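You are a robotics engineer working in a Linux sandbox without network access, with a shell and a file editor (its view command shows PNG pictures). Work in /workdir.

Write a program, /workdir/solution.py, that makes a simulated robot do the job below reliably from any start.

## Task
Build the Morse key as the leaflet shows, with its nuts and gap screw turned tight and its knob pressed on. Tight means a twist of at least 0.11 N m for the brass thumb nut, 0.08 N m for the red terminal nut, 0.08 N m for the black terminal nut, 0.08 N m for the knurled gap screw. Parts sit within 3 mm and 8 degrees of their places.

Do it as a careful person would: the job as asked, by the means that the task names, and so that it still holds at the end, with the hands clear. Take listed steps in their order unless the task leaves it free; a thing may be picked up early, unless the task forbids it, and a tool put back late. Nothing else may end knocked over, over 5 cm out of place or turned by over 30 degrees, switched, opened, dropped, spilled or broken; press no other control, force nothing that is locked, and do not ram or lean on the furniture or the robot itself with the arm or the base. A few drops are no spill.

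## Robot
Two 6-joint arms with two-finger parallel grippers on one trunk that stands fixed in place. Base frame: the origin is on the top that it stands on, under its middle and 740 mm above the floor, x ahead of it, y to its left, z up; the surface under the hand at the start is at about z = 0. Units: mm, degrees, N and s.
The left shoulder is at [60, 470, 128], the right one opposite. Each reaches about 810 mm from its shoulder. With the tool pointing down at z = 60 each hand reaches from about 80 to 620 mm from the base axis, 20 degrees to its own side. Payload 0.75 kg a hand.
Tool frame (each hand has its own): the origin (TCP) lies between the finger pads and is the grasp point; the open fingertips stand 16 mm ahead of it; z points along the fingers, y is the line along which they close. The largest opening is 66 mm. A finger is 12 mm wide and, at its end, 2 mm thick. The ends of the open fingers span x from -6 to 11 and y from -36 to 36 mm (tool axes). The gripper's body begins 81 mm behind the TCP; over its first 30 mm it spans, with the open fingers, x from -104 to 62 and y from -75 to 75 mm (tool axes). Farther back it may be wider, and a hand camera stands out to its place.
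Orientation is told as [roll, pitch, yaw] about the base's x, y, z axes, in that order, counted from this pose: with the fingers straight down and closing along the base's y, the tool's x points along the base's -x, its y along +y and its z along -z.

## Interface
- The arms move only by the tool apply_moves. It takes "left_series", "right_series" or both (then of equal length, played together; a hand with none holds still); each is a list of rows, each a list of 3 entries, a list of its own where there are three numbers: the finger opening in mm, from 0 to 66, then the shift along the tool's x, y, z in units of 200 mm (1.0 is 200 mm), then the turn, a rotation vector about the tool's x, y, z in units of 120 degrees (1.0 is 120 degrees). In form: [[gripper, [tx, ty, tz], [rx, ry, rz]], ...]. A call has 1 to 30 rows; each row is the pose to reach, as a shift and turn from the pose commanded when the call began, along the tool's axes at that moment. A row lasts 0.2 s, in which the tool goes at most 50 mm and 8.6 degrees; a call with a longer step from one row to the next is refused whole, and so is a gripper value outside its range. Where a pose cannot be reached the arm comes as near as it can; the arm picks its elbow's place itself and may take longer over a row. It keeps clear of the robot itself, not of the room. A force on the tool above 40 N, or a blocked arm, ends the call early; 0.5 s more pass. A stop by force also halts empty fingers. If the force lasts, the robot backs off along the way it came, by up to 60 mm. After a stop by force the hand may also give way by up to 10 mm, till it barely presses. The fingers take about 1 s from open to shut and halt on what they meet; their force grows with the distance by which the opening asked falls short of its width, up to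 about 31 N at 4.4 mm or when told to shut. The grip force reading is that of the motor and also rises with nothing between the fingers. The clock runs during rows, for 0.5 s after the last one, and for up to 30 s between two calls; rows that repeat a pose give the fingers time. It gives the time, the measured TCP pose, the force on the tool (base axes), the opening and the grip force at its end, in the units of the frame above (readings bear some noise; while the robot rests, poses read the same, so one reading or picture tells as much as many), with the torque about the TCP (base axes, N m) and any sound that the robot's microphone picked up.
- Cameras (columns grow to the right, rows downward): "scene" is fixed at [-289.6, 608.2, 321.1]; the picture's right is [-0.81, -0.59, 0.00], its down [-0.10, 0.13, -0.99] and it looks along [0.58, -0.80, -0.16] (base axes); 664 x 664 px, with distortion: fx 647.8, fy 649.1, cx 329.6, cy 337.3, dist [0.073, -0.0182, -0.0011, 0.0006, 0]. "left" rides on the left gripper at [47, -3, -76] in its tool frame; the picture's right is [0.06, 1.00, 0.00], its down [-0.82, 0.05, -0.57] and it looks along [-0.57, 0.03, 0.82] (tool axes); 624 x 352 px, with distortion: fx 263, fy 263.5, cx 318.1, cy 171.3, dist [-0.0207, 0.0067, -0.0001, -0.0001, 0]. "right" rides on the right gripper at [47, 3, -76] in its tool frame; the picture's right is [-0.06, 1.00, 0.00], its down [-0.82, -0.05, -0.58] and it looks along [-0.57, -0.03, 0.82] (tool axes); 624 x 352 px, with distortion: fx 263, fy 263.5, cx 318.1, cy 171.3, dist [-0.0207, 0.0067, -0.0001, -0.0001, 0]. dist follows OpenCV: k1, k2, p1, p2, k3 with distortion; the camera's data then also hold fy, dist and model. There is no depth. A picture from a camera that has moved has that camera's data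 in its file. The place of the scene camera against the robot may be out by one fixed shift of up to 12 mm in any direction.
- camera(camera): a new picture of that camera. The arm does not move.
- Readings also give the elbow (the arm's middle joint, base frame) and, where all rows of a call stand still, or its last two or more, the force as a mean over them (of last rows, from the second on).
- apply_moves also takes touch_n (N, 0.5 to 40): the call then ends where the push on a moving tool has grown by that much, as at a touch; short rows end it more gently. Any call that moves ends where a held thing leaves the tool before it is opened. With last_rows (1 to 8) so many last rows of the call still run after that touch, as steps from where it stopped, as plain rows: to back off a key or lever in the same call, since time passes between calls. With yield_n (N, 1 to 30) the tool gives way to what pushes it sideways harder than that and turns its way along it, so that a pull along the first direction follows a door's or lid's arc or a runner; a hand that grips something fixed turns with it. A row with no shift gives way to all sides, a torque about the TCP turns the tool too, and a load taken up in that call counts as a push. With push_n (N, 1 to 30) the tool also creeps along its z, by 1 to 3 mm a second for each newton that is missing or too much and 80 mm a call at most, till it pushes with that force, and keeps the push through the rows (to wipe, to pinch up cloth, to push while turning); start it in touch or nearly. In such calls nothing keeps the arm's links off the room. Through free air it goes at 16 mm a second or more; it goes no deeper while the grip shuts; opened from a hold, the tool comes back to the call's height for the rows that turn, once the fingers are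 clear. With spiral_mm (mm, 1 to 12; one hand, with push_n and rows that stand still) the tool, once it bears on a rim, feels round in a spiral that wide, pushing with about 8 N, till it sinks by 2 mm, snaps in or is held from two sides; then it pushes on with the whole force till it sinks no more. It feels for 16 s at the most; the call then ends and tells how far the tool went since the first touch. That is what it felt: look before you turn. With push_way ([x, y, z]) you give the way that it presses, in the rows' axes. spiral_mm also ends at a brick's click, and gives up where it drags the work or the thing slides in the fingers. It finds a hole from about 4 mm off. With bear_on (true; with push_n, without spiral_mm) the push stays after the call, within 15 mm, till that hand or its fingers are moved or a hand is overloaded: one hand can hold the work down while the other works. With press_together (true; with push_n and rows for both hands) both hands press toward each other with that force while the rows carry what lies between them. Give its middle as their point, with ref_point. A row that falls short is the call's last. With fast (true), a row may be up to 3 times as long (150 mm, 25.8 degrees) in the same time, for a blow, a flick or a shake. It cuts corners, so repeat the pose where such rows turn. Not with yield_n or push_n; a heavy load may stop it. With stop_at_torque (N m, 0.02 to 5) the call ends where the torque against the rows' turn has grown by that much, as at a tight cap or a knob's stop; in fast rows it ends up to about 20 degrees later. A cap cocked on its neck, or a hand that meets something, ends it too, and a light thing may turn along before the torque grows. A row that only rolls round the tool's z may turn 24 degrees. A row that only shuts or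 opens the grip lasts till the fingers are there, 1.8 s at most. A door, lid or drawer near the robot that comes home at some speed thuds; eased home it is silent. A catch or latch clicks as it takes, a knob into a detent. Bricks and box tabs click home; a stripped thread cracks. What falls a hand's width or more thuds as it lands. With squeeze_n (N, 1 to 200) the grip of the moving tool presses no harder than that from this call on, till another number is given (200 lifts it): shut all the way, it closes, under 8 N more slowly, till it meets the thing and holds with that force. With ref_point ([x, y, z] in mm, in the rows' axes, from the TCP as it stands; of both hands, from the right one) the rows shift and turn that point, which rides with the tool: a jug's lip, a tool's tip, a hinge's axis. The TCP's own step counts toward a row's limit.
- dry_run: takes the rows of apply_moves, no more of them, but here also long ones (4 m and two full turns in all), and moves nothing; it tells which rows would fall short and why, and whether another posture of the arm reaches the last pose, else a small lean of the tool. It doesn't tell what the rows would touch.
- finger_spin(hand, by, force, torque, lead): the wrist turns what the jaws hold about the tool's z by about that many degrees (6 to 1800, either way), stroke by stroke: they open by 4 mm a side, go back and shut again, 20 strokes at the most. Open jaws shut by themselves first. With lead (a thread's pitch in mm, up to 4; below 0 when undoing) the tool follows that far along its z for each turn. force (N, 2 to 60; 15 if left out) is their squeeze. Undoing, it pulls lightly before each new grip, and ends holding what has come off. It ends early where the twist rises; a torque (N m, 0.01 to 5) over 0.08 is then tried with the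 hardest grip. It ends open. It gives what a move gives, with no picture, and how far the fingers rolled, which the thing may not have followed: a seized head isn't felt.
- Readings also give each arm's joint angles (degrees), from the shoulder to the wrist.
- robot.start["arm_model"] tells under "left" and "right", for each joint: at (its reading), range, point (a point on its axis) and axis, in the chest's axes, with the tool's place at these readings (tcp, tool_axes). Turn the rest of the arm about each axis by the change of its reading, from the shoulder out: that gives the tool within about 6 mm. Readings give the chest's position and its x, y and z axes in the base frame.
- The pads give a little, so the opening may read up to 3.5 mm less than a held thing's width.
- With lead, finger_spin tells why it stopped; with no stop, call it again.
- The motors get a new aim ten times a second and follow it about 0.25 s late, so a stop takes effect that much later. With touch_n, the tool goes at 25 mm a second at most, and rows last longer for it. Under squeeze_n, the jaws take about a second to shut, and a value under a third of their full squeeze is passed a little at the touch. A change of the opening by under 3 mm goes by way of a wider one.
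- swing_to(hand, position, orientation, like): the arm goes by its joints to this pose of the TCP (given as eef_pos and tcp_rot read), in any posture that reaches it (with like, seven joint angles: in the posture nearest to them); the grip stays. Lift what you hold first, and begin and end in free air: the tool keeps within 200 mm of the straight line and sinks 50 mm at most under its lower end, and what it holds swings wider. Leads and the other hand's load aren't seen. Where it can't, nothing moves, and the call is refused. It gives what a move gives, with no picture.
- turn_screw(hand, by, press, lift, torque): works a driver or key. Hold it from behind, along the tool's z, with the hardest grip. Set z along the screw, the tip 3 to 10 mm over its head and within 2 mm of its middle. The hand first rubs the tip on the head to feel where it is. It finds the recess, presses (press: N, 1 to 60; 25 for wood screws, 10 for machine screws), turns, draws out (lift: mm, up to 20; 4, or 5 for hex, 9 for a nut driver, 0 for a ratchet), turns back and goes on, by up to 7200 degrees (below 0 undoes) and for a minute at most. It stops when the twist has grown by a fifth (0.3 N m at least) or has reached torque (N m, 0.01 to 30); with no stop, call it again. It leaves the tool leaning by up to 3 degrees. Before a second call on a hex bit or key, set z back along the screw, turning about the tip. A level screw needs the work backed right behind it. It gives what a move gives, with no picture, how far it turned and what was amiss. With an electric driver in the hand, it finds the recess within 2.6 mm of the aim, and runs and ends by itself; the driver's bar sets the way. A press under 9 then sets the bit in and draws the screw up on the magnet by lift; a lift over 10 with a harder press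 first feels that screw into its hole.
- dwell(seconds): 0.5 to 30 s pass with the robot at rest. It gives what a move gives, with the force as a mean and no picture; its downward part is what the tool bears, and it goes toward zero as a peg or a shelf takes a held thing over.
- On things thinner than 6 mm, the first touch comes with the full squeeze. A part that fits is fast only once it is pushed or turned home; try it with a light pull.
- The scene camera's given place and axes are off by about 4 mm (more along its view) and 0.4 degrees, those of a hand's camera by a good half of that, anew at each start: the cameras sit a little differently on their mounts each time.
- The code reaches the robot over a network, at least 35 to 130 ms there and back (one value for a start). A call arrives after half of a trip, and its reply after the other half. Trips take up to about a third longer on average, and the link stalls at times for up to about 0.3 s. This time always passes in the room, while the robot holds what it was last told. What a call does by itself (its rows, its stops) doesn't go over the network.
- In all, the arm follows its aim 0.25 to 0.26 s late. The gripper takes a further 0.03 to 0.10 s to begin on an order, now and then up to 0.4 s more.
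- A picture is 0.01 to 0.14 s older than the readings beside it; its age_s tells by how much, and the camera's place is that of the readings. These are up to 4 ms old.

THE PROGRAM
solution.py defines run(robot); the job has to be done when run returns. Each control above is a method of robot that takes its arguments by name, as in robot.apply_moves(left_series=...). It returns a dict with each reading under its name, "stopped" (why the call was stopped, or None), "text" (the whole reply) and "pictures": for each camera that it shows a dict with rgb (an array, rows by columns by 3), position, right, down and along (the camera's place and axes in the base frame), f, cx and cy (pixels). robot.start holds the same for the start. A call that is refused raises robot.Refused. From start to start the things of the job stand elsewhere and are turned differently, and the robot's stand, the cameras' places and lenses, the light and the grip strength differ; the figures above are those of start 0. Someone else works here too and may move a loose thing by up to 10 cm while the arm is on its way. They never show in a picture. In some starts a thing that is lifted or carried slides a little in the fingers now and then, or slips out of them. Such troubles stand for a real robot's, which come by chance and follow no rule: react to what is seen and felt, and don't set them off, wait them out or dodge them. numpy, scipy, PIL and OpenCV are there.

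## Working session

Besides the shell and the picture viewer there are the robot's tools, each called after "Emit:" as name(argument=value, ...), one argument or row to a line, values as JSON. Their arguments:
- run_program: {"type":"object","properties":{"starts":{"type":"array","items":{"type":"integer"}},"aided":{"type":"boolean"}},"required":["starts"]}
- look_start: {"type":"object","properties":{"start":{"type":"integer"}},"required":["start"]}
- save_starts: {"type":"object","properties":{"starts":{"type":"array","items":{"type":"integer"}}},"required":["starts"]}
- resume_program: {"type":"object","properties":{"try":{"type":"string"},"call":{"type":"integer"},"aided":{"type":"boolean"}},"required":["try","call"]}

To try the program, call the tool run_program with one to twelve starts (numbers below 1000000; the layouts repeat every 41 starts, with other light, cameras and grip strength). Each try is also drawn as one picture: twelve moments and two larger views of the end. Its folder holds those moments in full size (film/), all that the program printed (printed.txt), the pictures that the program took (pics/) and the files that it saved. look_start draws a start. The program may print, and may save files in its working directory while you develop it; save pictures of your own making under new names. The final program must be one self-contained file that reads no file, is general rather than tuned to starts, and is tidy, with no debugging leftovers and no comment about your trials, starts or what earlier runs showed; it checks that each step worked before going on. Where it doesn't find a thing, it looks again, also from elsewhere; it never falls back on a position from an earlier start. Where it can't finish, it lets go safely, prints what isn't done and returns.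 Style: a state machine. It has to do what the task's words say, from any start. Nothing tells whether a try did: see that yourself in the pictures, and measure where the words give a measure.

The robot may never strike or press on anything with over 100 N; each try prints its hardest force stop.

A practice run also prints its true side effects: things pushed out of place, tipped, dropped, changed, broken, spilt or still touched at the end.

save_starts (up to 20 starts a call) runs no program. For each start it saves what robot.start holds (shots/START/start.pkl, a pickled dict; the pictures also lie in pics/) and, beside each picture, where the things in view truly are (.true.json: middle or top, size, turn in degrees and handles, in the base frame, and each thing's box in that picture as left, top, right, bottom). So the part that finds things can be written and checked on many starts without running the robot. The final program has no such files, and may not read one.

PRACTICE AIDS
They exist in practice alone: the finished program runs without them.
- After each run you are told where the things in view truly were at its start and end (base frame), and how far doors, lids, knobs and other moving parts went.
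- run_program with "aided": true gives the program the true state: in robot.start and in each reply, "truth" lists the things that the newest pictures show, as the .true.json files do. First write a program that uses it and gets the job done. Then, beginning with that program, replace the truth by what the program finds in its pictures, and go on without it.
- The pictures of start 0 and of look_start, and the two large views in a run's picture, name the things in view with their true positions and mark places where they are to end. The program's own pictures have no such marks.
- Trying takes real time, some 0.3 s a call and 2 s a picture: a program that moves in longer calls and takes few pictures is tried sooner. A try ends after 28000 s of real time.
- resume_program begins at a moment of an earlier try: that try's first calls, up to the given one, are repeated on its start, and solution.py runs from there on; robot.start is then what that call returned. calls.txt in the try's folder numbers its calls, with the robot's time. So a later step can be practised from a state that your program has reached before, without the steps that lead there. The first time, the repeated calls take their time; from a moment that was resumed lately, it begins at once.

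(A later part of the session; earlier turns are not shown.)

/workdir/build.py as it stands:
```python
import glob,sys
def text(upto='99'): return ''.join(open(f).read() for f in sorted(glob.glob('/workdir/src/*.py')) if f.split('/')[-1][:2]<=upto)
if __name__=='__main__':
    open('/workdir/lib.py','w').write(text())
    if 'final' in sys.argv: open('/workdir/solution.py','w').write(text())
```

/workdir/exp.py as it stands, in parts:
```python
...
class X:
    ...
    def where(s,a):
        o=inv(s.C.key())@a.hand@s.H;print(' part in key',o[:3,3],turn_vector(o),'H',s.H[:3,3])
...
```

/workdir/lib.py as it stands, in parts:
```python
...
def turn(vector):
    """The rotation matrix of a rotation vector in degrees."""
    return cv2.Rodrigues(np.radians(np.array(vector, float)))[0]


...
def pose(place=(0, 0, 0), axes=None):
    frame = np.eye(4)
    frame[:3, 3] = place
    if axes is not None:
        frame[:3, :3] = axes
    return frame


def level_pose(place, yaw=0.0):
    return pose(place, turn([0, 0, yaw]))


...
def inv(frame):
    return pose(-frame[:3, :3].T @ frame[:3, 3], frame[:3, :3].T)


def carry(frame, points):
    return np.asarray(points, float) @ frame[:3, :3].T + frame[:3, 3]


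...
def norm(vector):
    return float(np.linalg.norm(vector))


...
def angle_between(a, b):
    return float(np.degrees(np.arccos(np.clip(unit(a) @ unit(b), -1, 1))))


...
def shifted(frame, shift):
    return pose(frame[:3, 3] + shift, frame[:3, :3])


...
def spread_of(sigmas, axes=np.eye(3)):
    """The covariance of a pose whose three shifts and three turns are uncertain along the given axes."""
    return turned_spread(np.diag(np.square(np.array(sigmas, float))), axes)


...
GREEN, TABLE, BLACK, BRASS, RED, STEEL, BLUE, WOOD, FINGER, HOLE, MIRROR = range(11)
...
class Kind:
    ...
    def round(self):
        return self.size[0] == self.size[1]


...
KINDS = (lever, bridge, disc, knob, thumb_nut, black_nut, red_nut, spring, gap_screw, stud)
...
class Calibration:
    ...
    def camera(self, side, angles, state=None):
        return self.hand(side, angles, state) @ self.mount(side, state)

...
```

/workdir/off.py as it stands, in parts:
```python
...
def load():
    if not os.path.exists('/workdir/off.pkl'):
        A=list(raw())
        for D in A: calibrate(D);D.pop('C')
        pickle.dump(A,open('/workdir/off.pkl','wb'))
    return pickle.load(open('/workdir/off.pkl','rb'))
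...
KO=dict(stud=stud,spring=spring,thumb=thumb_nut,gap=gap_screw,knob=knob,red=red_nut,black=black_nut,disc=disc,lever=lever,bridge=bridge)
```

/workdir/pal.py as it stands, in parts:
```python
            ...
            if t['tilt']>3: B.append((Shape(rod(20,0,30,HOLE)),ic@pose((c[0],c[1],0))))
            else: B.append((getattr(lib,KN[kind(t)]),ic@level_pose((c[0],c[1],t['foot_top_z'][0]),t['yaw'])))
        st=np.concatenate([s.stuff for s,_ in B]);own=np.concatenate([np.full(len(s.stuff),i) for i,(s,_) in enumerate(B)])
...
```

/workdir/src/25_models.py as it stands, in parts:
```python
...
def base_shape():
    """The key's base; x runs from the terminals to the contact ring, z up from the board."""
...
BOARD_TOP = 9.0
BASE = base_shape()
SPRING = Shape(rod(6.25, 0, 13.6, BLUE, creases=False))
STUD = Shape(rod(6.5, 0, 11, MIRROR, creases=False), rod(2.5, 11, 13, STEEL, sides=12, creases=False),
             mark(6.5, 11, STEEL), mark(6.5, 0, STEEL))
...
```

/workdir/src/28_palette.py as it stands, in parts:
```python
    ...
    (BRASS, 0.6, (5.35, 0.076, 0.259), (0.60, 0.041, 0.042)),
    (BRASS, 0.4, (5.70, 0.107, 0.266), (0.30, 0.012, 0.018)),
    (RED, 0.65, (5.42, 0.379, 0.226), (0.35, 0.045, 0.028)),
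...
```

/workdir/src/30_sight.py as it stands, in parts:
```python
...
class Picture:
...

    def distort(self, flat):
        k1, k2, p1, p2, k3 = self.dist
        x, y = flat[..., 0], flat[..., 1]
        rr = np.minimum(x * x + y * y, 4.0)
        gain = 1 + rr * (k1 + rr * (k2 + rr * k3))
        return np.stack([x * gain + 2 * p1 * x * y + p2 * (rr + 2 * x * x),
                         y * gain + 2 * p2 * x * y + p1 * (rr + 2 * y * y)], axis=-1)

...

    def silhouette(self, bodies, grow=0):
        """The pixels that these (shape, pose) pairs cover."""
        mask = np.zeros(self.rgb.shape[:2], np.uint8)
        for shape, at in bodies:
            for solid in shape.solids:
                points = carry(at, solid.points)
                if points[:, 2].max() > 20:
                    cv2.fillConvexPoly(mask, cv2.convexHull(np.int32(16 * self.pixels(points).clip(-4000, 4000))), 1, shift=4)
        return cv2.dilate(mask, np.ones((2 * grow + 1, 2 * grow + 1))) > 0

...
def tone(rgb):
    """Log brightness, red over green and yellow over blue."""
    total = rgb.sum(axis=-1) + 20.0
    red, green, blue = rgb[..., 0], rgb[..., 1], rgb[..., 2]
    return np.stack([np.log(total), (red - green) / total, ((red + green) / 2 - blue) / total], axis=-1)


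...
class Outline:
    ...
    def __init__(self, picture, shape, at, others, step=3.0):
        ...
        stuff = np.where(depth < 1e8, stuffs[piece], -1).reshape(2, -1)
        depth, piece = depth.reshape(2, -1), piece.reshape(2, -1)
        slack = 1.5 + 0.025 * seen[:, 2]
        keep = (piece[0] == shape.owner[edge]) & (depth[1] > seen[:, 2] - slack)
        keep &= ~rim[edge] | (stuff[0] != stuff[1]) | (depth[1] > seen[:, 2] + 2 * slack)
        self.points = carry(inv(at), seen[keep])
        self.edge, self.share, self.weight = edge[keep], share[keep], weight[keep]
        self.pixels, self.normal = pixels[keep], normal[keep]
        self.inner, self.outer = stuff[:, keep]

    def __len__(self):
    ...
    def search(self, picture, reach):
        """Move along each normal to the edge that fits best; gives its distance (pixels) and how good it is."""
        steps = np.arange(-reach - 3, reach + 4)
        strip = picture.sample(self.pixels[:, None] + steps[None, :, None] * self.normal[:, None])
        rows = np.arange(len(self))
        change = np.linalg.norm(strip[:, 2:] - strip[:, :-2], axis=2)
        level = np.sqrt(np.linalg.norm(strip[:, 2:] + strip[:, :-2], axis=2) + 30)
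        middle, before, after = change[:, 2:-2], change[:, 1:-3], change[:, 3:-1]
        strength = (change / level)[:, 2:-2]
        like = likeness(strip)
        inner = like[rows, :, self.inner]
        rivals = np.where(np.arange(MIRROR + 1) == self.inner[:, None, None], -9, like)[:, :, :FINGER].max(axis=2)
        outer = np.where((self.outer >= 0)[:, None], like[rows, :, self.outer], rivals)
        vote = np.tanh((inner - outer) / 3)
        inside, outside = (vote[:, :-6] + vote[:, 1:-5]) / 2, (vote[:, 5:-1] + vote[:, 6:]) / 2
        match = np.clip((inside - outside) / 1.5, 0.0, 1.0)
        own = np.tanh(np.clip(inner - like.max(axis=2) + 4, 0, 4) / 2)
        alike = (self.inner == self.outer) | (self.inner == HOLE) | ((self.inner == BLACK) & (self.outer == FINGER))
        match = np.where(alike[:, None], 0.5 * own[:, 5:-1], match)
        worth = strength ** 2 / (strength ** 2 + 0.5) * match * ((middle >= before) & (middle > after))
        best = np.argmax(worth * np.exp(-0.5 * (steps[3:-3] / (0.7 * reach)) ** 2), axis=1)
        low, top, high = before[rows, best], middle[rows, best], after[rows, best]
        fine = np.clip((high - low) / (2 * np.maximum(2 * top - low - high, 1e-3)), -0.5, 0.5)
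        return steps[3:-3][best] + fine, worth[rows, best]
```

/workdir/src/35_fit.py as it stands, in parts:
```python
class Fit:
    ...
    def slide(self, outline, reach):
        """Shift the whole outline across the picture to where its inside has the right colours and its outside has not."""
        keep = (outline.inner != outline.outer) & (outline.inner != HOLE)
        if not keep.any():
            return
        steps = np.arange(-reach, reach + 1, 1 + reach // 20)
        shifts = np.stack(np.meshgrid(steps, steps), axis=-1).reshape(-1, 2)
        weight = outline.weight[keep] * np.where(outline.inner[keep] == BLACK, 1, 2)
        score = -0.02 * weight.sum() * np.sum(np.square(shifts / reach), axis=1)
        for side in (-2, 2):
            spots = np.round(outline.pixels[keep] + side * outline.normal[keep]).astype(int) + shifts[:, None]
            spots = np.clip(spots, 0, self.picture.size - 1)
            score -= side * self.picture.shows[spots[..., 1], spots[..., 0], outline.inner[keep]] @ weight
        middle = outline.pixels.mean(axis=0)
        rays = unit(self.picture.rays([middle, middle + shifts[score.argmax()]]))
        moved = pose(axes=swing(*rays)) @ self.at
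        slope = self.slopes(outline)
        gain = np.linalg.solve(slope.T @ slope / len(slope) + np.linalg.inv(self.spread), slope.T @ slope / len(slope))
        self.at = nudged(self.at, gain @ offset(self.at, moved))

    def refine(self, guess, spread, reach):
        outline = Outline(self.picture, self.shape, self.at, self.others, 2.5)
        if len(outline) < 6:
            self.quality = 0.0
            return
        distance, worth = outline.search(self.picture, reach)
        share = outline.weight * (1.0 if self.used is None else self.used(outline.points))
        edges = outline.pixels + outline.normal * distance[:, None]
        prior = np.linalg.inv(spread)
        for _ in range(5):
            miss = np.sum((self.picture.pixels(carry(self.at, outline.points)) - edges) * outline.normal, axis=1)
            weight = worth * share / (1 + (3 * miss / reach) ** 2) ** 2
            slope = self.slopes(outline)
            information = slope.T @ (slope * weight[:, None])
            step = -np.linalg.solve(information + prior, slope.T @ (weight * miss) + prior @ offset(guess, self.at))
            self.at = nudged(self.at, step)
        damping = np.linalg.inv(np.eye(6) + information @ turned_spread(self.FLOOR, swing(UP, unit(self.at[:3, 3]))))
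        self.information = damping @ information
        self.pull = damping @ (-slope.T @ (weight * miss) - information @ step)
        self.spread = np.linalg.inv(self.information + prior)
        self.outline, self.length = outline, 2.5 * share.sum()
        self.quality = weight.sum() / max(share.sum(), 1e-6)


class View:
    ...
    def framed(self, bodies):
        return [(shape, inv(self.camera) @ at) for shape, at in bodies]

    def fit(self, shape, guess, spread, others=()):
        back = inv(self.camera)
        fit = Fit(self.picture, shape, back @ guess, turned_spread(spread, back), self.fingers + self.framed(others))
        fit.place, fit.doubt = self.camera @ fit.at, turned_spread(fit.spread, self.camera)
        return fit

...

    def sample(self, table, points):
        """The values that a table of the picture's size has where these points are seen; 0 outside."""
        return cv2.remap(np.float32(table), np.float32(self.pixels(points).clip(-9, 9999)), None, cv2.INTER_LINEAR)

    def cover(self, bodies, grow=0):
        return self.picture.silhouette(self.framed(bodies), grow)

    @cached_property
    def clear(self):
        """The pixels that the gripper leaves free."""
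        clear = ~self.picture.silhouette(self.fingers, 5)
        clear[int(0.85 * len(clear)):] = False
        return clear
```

```bash
cd /workdir; python3 - <<'E'
s=open('src/30_sight.py').read()
s=s.replace('''    def distort(self, flat):''','''    @cached_property
    def odd(self):
        """For each pixel, from 0 to 1: how much a dull colour differs from the colours around it."""
        around = cv2.medianBlur(np.uint8(self.rgb.clip(0, 255)), 41).astype(np.float32)
        differs = np.linalg.norm((tone(self.rgb) - tone(around))[..., 1:], axis=2)
        return np.clip(differs / 0.018 - 0.3, 0, 1) * (1 - self.shows[..., [BRASS, RED, WOOD]].sum(axis=2))

    def distort(self, flat):''')
open('src/30_sight.py','w').write(s)
E
cat > src/37_chart.py <<'E'


# ------------------------------------------------------------------ the table from above

CELL = 2.0


def patch(size, yaw=0.0):
    """A round or oblong patch as a table of cells."""
    span = int(np.hypot(*size) / 2 / CELL) + 1
    along, across = np.abs(np.tensordot(turn([0, 0, -yaw])[:2, :2], np.mgrid[-span:span + 1, -span:span + 1] * CELL, 1))
    outside = np.hypot(along, across) - size[0] / 2 if size[0] == size[1] else np.maximum(along - size[0] / 2, across - size[1] / 2)
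    return np.float32(np.clip(0.5 - outside / CELL, 0, 1))


def covers(kind, at, place, margin):
    """Whether a part at this level pose stands on that place, seen from above."""
    return bool(np.all(np.abs(carry(inv(at), place)[:2]) < np.array(kind.size) / 2 + margin))


class Grid:
    """A rectangle of the table in square cells, in which parts are sought."""

    def __init__(self, low, high):
        self.low = np.array(low[:2], float)
        self.count = np.round((np.array(high[:2]) - self.low) / CELL).astype(int)
        self.places = np.float32(np.moveaxis(np.indices(self.count), 0, -1) * CELL + self.low)

    def cells(self, points):
        cells = np.clip(np.round((np.asarray(points)[..., :2] - self.low) / CELL), 0, self.count - 1).astype(int)
        return cells[..., 0], cells[..., 1]

    def blend(self, views, tables, height):
        """The mean of what the views' tables hold at this height, and where any of them sees."""
        points = np.dstack([self.places, np.full(self.count, height, np.float32)])
        sums = 0
        for view, table in zip(views, tables):
            weight = (300 ** 2 / np.square(points - view.camera[:3, 3]).sum(axis=2)) ** 2
            sums = sums + weight[..., None] * view.sample(np.dstack([table, np.ones_like(view.clear)]) * view.clear[..., None], points)
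        return np.float32(sums[..., :-1] / np.maximum(sums[..., -1:], 1e-6)), sums[..., -1] > 0.02

    @staticmethod
    def evidence(view, kind, known):
        """For each pixel: the chance that it shows such a part, and that it shows what such a part may stand on."""
        shows = view.picture.shows
        if kind is plate:
            return np.dstack([shows[..., [BLACK, BRASS, RED]].sum(axis=2), shows[..., GREEN]])
        own = shows[..., kind.stuff]
        if kind.stuff in (STEEL, BLUE):
            own = np.maximum(own, 0.6 * view.picture.odd)
        key = view.cover(known, 1)
        taken = view.cover(known, 2, without=None if kind.stuff == BLACK else PLATE)
        return np.dstack([own * ~taken, np.maximum(shows[..., GREEN] + shows[..., TABLE], key)])

    def find(self, views, kind, known=(), count=6):
        """The likeliest places of such a part, apart from the known things, as (score, level pose of its patch)."""
        height = BOARD_TOP / 2 + kind.level
        shown, seen = self.blend(views, [self.evidence(view, kind, known) for view in views], height)
        layers = np.float32(np.dstack([shown, np.ones(self.count)]) * seen[..., None])
        yaws, scores = np.arange(0, 1 if kind.round else 180, 6), []
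        for yaw in yaws:
            patches = [patch(np.add(kind.size, more), yaw) for more in (-2, 4, 12, 32)]
            inner, close, rim, far = (cv2.filter2D(layers, -1, kernel, borderType=cv2.BORDER_CONSTANT) for kernel in patches)
            rim, far = rim - close, far - rim
            score = inner[..., 0] / np.maximum(inner[..., 2], 0.7 * patches[0].sum()) - 1.5 * rim[..., 0] / (rim[..., 2] + 1)
            scores.append(score * np.clip(2.5 * far[..., 1] / (far[..., 2] + 1) - 0.25, 0, 1))
        scores, yaws = np.max(scores, axis=0), yaws[np.argmax(scores, axis=0)]
        found = []
        while len(found) < count and scores.max() > 0.12:
            cell = np.unravel_index(scores.argmax(), scores.shape)
            found.append((float(scores[cell]), level_pose([*self.places[cell], height], yaws[cell])))
            scores[np.linalg.norm(self.places - self.places[cell], axis=2) < 0.55 * kind.size[0] + 8] = 0
        return found


def share_out(found, needed):
    """Let the surest sightings claim their places; a sighting on a place that another part claims counts less."""
    claims = []
    for score, kind, at in sorted(((score + kind.size[0] / 400, kind, at) for kind in found for score, at in found[kind]), key=lambda s: -s[0]):
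        free = not any(covers(other, there, at[:3, 3], 5) for other, there in claims)
        if free and sum(other is kind for other, _ in claims) < needed[kind]:
            claims.append((kind, at))
    return {kind: sorted(((score - 0.5 * any(covers(other, there, at[:3, 3], 5) for other, there in claims if there is not at), at)
                          for score, at in found[kind]), key=lambda s: -s[0]) for kind in found}
E
python3 - <<'E'
s=open('/workdir/src/30_sight.py').read()
s=s.replace("def silhouette(self, bodies, grow=0):","def silhouette(self, bodies, grow=0, without=None):").replace("if points[:, 2].max() > 20:","if solid is not without and points[:, 2].max() > 20:")
open('/workdir/src/30_sight.py','w').write(s)
s=open('/workdir/src/35_fit.py').read()
s=s.replace("def cover(self, bodies, grow=0):","def cover(self, bodies, grow=0, without=None):").replace("self.framed(bodies), grow)","self.framed(bodies), grow, without)")
open('/workdir/src/35_fit.py','w').write(s)
s=open('/workdir/src/25_models.py').read()
s=s.replace("BASE = base_shape()\n","BASE = base_shape()\nPLATE = BASE.solids[0]\n")
open('/workdir/src/25_models.py','w').write(s)
E
python3 build.py; cat > t1.py <<'E'
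from off import *
import time
A=load();KEY=level_pose((349,-60,9),-90)
for D in A:
    t0=time.time();V=[view(v) for v in D['views'] if v['tag']=='survey'];g=Grid((10,-540),(690,440))
    s,p=g.find(V,plate,(),1)[0];out=f"{D['n']} base {s:.2f} {p[:2,3]} "
    FF=share_out({K:g.find(V,K,[(BASE,KEY)],8) for K in KINDS},{K:1+(K is thumb_nut) for K in KINDS})
    for n,K in KO.items():
        T=[t for t in D['things'] if kind(t)==n];o=''
        for i,(s,p) in enumerate(FF[K]):
            d=min([norm(p[:2,3]-t['centre'][:2]) for t in T]+[999]);other=[kind(t) for t in D['things'] if norm(p[:2,3]-t['centre'][:2])<15]
            if d<12: o+=f'[{s*100:.0f}'+(f'/{d:.0f}]' if d>4 else ']')
            elif s>.3 and i<2: o+=f'{s*100:.0f}{other[0] if other else tuple(p[:2,3].astype(int).tolist())}'.replace(' ','')
        out+=f'|{n[:4]}{o}'
    print(out,round(time.time()-t0))
E
python3 t1.py
```

```text
0 base 0.68 [348. -60.] |stud[44]42(222,-114)|spri[54]34(224,-346)|thum[49]|gap[73]38(224,-334)|knob[69/4]|red[56]|blac[68]|disc[90/4]|leve[66/4]|brid[86] 11
1 base 0.71 [348. -60.] |stud[78]39(222,-12)|spri[57]33(268,142)|thum[69/4][68]|gap[49]40(224,-332)|knob[56]|red[71]|blac[72]|disc[88/5]|leve[66/4]|brid[87]34(494,16) 11
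3 base 0.75 [348. -60.] |stud[62]35(224,-18)|spri[59]31(474,-6)|thum[71][39/6]|gap[83]40(222,-332)|knob[57]|red[78]|blac[84]|disc[90/5]|leve[69]|brid[88] 11
6 base 0.74 [348. -58.] |stud[60]46(222,-114)|spri[58]32(268,140)|thum[80][77]|gap[91]49(220,-118)|knob[69]|red[64/6]|blac[67/4]|disc[90/5]|leve[65/4]|brid[88] 11
13 base 0.75 [348. -58.] |stud40(222,-116)35(222,-14)|spri[54]30(268,142)|thum[90][78]|gap[63/5]39(220,-332)|knob[72]|red[64/6]|blac[77]|disc[91/5]|leve[68]|brid[88] 11
14 base 0.70 [348. -58.] |stud[78]40(222,-114)|spri[51]31(312,-154)|thum[80][59]|gap[91]68stud|knob[65]|red[87]|blac[80]|disc[90/4]|leve[61]|brid[85] 11
18 base 0.74 [348. -58.] |stud[51]41(222,-116)|spri[50]|thum[84][78]|gap[84]44(220,-118)|knob47(402,-418)|red[91]|blac[86]|disc[91/5]|leve[65]|brid[86] 11
26 base 0.75 [348. -58.] |stud[72]38(222,-114)|spri[56]32(268,142)|thum[79][27]|gap[75]41(222,-332)|knob[81/6]|red[74]|blac[68]|disc[91/4]|leve[65]|brid[87] 11
36 base 0.76 [348. -58.] |stud[72]58spring|spri38(268,140)[37]|thum[86][79]|gap[52/6]51spring|knob[68]|red[90]|blac[83]|disc[89/5]|leve[67/4]|brid[90] 11
37 base 0.68 [348. -58.] |stud[72]32(268,142)|spri[39]35(268,142)|thum[87][81]|gap[77]40(220,-118)|knob[64]|red[91]|blac[66]|disc[90/4]|leve[63/4]|brid[87] 11
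38 base 0.76 [348. -58.] |stud[88/4]39(222,-18)|spri[38/5]|thum[83][73]|gap[78]42(220,-120)|knob[75]|red[67]|blac[85]|disc[89/5]|leve[67]|brid[86] 11
40 base 0.73 [348. -58.] |stud[86]38(222,-114)|spri[71]32(268,140)|thum[83][79]|gap[76]43(220,-118)|knob[85]|red[79]|blac[84]|disc[90/4]|leve[67]|brid[87] 10
```

```bash
cd /workdir; python3 - <<'E'
s=open('src/28_palette.py').read()
s=s.replace("    (BRASS, 0.4,","    (BRASS, 0.1, (6.45, 0.040, 0.200), (0.12, 0.035, 0.045)),\n    (BRASS, 0.3,")
open('src/28_palette.py','w').write(s)
s=open('src/35_fit.py').read()
s=s.replace("        self.quality = weight.sum() / max(share.sum(), 1e-6)\n","        self.quality = weight.sum() / max(share.sum(), 1e-6)\n        self.weight,self.share=weight,share\n")
open('src/35_fit.py','w').write(s)
s=open('src/30_sight.py').read()
s=s.replace('''        alike = (self.inner == self.outer) | (self.inner == HOLE) | ((self.inner == BLACK) & (self.outer == FINGER))
        match = np.where(alike[:, None], 0.5 * own[:, 5:-1], match)
''','''        own[self.inner == MIRROR] = 0.8
        match = np.where(self.faint[:, None], 0.5 * own[:, 5:-1], match)
''').replace('''        self.inner, self.outer = stuff[:, keep]
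''','''        self.inner, self.outer = stuff[0, keep], np.where(stuff[1] == MIRROR, -1, stuff[1])[keep]
        self.faint = (self.inner == self.outer) | np.isin(self.inner, (HOLE, MIRROR)) | ((self.inner == BLACK) & (self.outer == FINGER))
''').replace("np.arange(MIRROR + 1) == self.inner[:, None, None], -9, like)[:, :, :FINGER].max(axis=2)","np.arange(MIRROR + 1) == self.inner[:, None, None], -9, like)[:, :, :FINGER].max(axis=2)")
open('src/30_sight.py','w').write(s)
s=open('src/35_fit.py').read()
s=s.replace("keep = (outline.inner != outline.outer) & (outline.inner != HOLE)","keep = ~outline.faint")
open('src/35_fit.py','w').write(s)
E
cat > src/38_rest.py <<'E'


def resting(kind, tilt, yaw, floor, view, spot):
    """The pose of a part at rest on that floor, with its top leaning toward that yaw, that the view shows on that spot."""
    at = pose(axes=turn([0, 0, yaw]) @ turn([0, tilt, 0]))
    at[2, 3] = floor - carry(at, kind.shape.points)[:, 2].min()
    heights = kind.shape.points[:, 2]
    middle = carry(at, [0, 0, min(kind.level, heights.max()) if tilt == 0 else kind.grip if tilt < 135 else heights.max() / 3])
    ray = spot - view.camera[:3, 3]
    return shifted(at, view.camera[:3, 3] + ray * (middle[2] - view.camera[2, 3]) / ray[2] - middle)
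E
python3 build.py; cat > t2.py <<'E'
from off import *
import time,sys
from multiprocessing import Pool
A=load();KEY=level_pose((349,-60,9),-90)
def one(a):
    D=A[a[0]];v=D['views'][a[1]];t=v['tag'][1];K=KO[kind(t)];V=view(v);c=np.array(t['centre'],float)
    F=Grid(c-50,c+50).find([V],K,[(BASE,KEY)],3);F=[f for f in F if norm(f[1][:2,3]-c[:2])<16]
    if not F: return a,None
    floor=9 if t['foot_top_z'][0]>5 else 0;R=[]
    for KK in [k for k in KINDS if k.round and k is not disc and (k.stuff==K.stuff)]:
      for tilt in KK.tilts:
        for yaw in range(0,360,30) if 0<tilt<135 else [0]:
            W=resting(KK,tilt,yaw,floor,V,F[0][1][:3,3]);ly=0<tilt<135
            f=V.fit(KK.shape,W,spread_of([2,2,.7,1,1,12 if ly else .1]),[(BASE,KEY)])
            if f.length:
                o=f.outline;m=V.cover([(KK.shape,f.place)]);own=V.picture.shows[...,KK.stuff]
                R.append(dict(k=KK.name,tilt=tilt,place=f.place,w=f.weight,s=f.share,faint=o.faint,px=o.pixels,inner=o.inner,area=m.sum(),own=own[m].sum()))
    return a,(F[0][0],R)
if __name__=='__main__':
    J=[(i,j) for i,D in enumerate(A) for j,v in enumerate(D['views']) if isinstance(v['tag'],tuple) and kind(v['tag'][1]) not in('disc','lever','bridge') and (len(sys.argv)<2 or kind(v['tag'][1]) in sys.argv[1:])]
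    t0=time.time();R=dict(Pool(2).map(one,J));print(len(J),time.time()-t0)
    old=pickle.load(open('id.pkl','rb')) if len(sys.argv)>1 else {};old.update(R);pickle.dump(old,open('id.pkl','wb'))
E
export OMP_NUM_THREADS=1 OPENBLAS_NUM_THREADS=1; python3 t2.py
cat > t3.py <<'E'
from off import *
import sys
A=load();R=pickle.load(open('id.pkl','rb'))
def score(r):
    f=r['faint'];n=r['s'].sum()
    return (r['w'][~f].sum()-.3*r['s'][~f].sum()+2*(r['w'][f].sum()-float(sys.argv[1])*r['s'][f].sum()))
rows={}
for (i,j),res in sorted(R.items()):
    D=A[i];v=D['views'][j];t=v['tag'][1];K=KO[kind(t)];tt=min(K.tilts,key=lambda x:abs(x-t['tilt']))
    key=(kind(t),tt,v['tag'][0])
    if res is None: rows.setdefault(key,[]).append(f"{D['n']}:none");continue
    s0,H=res;good=max([r for r in H if r['k']==K.name and r['tilt']==tt],key=score)
    bad=max([r for r in H if not(r['k']==K.name and r['tilt']==tt and angle_between(r['place'][:3,2],good['place'][:3,2])<40)],key=score)
    m=score(good)-score(bad);rows.setdefault(key,[]).append(f"{score(good):.0f}/{m:+.0f}"+(f"({D['n']}{bad['k'][:3] if bad['k']!=K.name else ''}:{bad['tilt']})" if m<1.5 else ''))
for k in sorted(rows): print(*k,' '.join(rows[k]))
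E
python3 t3.py .06
```

```text
228 60.25428009033203
black 0 high 17/+3 15/+2 15/+4 16/+1(13:180) 17/+2 16/+3 15/+5 12/+2 12/+2
black 0 near 16/+7 22/+9 20/+8 14/+6 22/+9 24/+7 39/+15 12/+5 17/+4
black 90 high 17/+6 11/+3 16/+5
black 90 low 21/+7 12/+4 20/+8
black 90 near 27/+12 12/+3 25/+11
gap 0 high 18/+11 18/+10 19/+12 18/+9 16/+11 12/+6 21/+13 21/+11 11/+6 16/+8 17/+9 14/+8
gap 0 low 18/+14 23/+11 21/+14 23/+15 17/+13 18/+11 25/+17 26/+16 12/+7 19/+9 20/+13 15/+9
gap 0 near 15/+12 20/+13 15/+12 19/+12 12/+12 13/+9 25/+19 29/+22 8/+6 11/+7 21/+16 16/+11
knob 0 high 26/+21 21/+12 15/+15 24/+18 25/+22 26/+19 22/+15 21/+18 23/+15 26/+19
knob 0 near 44/+42 27/+25 21/+24 19/+14 31/+31 32/+34 25/+27 17/+24 28/+24 20/+14
knob 74 high 2/+1(18bla:90)
knob 74 low -5/-7(18bla:90)
knob 74 near -10/-11(18bla:90)
knob 175 high 18/+13
knob 175 low 24/+23
knob 175 near 32/+32
red 0 high 16/+3 16/-0(3:180) 18/+2 16/+5 19/-0(14:180) 15/+3 8/+1(36:180) 16/+2 13/+2
red 0 near 29/+11 21/+6 27/+7 28/+13 25/+4 26/+10 22/+11 27/+6 24/+7
red 90 high 20/+6 21/+5 20/+6
red 90 low 26/+9 25/+8 26/+9
red 90 near 23/+12 29/+13 30/+10
spring 0 high 7/+7 7/+6 6/+5 8/+6 6/+2 5/+4 6/+7 8/+7 8/+6 8/+6 10/+5 3/+3
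spring 0 near 4/+8 3/+6 10/+14 8/+6 7/+8 16/+8 4/+5 5/+7 15/+13 13/+11 19/+15 3/+7
stud 0 high 14/-0(0:180) 20/-0(3:180) 18/-0(6:180) 20/-1(14:180) 20/-1(18:180) 18/-1(26:180) 18/-1(36:180) 17/-1(37:180) 18/-1(38:180) 18/-0(40:180)
stud 0 low 18/+0(0:180) 24/-1(3:180) 23/-0(6:180) 23/-2(14:180) 23/-1(18:180) 22/-0(26:180) 21/-0(36:180) 20/-3(37:180) 23/-1(38:180) 21/-0(40:180)
stud 0 near 19/+3 24/-0(3:180) 27/+1(6:180) 28/-3(14:180) 20/-1(18:180) 15/+0(26:180) -9/-5(36gap:90) 20/-6(37:180) 29/+1(38:180) 15/+0(40:180)
stud 90 high -1/-4(13:0)
stud 90 low -3/-7(13gap:90)
stud 90 near -4/-5(13gap:90)
stud 180 high 6/-2(1:0)
stud 180 low 3/-4(1gap:90)
stud 180 near 3/-2(1:0)
thumb 0 high 6/-7(0:180) 14/-4(1:180) 20/-2(1:180) 8/-6(3:180) 15/-4(6:180) 13/-8(6:180) 15/-7(13:180) 16/-2(13:180) 16/-4(14:180) 14/-6(18:180) 16/-6(18:180) 15/-1(26:180) 12/-9(26:180) 9/-1(36:180) 14/-8(36:180) -1/-5(37:90) 17/-5(37:180) 17/-4(38:180) 16/-3(38:180) 15/-6(40:180) 17/-3(40:180)
thumb 0 low -1/-4(37:90)
thumb 0 near 8/-11(0:180) 15/-3(1:180) 30/+8 10/-14(3:180) 29/+9 25/-4(6:180) 25/+2 27/+2 27/+13 30/+4 27/-1(18:180) 13/-10(26:180) 29/+10 10/+1(36:180) 20/+1(36:180) -4/-5(37:90) 26/+2 31/+13 27/+7 26/+10 29/+10
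thumb 90 high 11/+6 20/+11 9/+6
thumb 90 low 9/+6 20/+14 12/+8
thumb 90 near 10/+5 17/+4 16/+14
```

```bash
cd /workdir && ls -la . src && wc -l src/*
```

```text
.:
total 342096
drwxr-xr-x  8 agent agent      4096 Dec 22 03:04 .
drwxr-xr-x 22 root  root       4096 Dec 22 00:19 ..
drwxr-xr-x  2 agent agent      4096 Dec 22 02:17 __pycache__
-rw-r--r--  1 agent agent      9363 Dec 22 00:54 base1.pkl
-rw-r--r--  1 agent agent      9365 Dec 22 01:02 base2.pkl
-rw-r--r--  1 agent agent       292 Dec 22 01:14 build.py
-rw-r--r--  1 agent agent      5516 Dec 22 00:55 cal1.py
-rw-r--r--  1 agent agent      3185 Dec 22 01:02 cal2.py
-rw-r--r--  1 agent agent      2942 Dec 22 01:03 cal3.py
-rw-r--r--  1 agent agent      1127 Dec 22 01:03 cal_parts.py
-rw-r--r--  1 agent agent      3083 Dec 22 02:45 collect1.py
-rw-r--r--  1 agent agent      1346 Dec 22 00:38 dev.py
-rw-r--r--  1 agent agent      1050 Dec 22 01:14 devrun.py
-rw-r--r--  1 agent agent      7852 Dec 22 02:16 exp.py
-rw-r--r--  1 agent agent  17401778 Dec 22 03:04 id.pkl
-rw-r--r--  1 agent agent       907 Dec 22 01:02 kin.pkl
-rw-r--r--  1 agent agent       995 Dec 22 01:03 kin.py
-rw-r--r--  1 agent agent     47204 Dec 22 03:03 lib.py
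-rw-r--r--  1 agent agent       115 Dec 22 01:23 o.sh
-rw-r--r--  1 agent agent 331189739 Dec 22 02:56 off.pkl
-rw-r--r--  1 agent agent      2999 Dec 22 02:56 off.py
-rw-r--r--  1 agent agent   1485492 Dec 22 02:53 pal.pkl
-rw-r--r--  1 agent agent      2061 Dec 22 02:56 pal.py
-rw-r--r--  1 agent agent      5558 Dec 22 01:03 parts.pkl
drwxr-xr-x  2 agent agent      4096 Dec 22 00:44 pics
-rw-r--r--  1 agent agent      1198 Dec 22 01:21 plot.py
drwxr-xr-x 36 agent agent      4096 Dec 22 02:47 runs
-rw-r--r--  1 agent agent       492 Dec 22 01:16 sh.py
drwxr-xr-x 46 agent agent      4096 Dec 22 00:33 shots
-rw-r--r--  1 agent agent      3083 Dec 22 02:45 solution.py
drwxr-xr-x  2 agent agent      4096 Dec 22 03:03 src
drwxr-xr-x  3 agent agent      4096 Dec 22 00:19 start0
-rw-r--r--  1 agent agent       716 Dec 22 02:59 t.py
-rw-r--r--  1 agent agent       882 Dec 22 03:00 t1.py
-rw-r--r--  1 agent agent      1456 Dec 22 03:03 t2.py
-rw-r--r--  1 agent agent       933 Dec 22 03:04 t3.py
-rw-r--r--  1 agent agent       262 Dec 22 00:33 tru.py
-rw-r--r--  1 agent agent       831 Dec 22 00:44 viz.py

src:
total 84
drwxr-xr-x 2 agent agent 4096 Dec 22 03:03 .
drwxr-xr-x 8 agent agent 4096 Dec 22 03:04 ..
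-rw-r--r-- 1 agent agent  270 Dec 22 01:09 00_head.py
-rw-r--r-- 1 agent agent 2517 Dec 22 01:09 10_geom.py
-rw-r--r-- 1 agent agent 3556 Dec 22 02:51 20_shapes.py
-rw-r--r-- 1 agent agent 2990 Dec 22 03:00 25_models.py
-rw-r--r-- 1 agent agent 1665 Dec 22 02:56 27_kinds.py
-rw-r--r-- 1 agent agent 1350 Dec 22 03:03 28_palette.py
-rw-r--r-- 1 agent agent 8997 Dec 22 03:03 30_sight.py
-rw-r--r-- 1 agent agent 5449 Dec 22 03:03 35_fit.py
-rw-r--r-- 1 agent agent 4766 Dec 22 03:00 37_chart.py
-rw-r--r-- 1 agent agent  601 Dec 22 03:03 38_rest.py
-rw-r--r-- 1 agent agent 8754 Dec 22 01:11 40_chain.py
-rw-r--r-- 1 agent agent 6289 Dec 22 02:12 45_arm.py
    9 src/00_head.py
   96 src/10_geom.py
   74 src/20_shapes.py
   50 src/25_models.py
   33 src/27_kinds.py
   24 src/28_palette.py
  163 src/30_sight.py
  104 src/35_fit.py
   84 src/37_chart.py
   10 src/38_rest.py
  161 src/40_chain.py
  127 src/45_arm.py
  935 total
```

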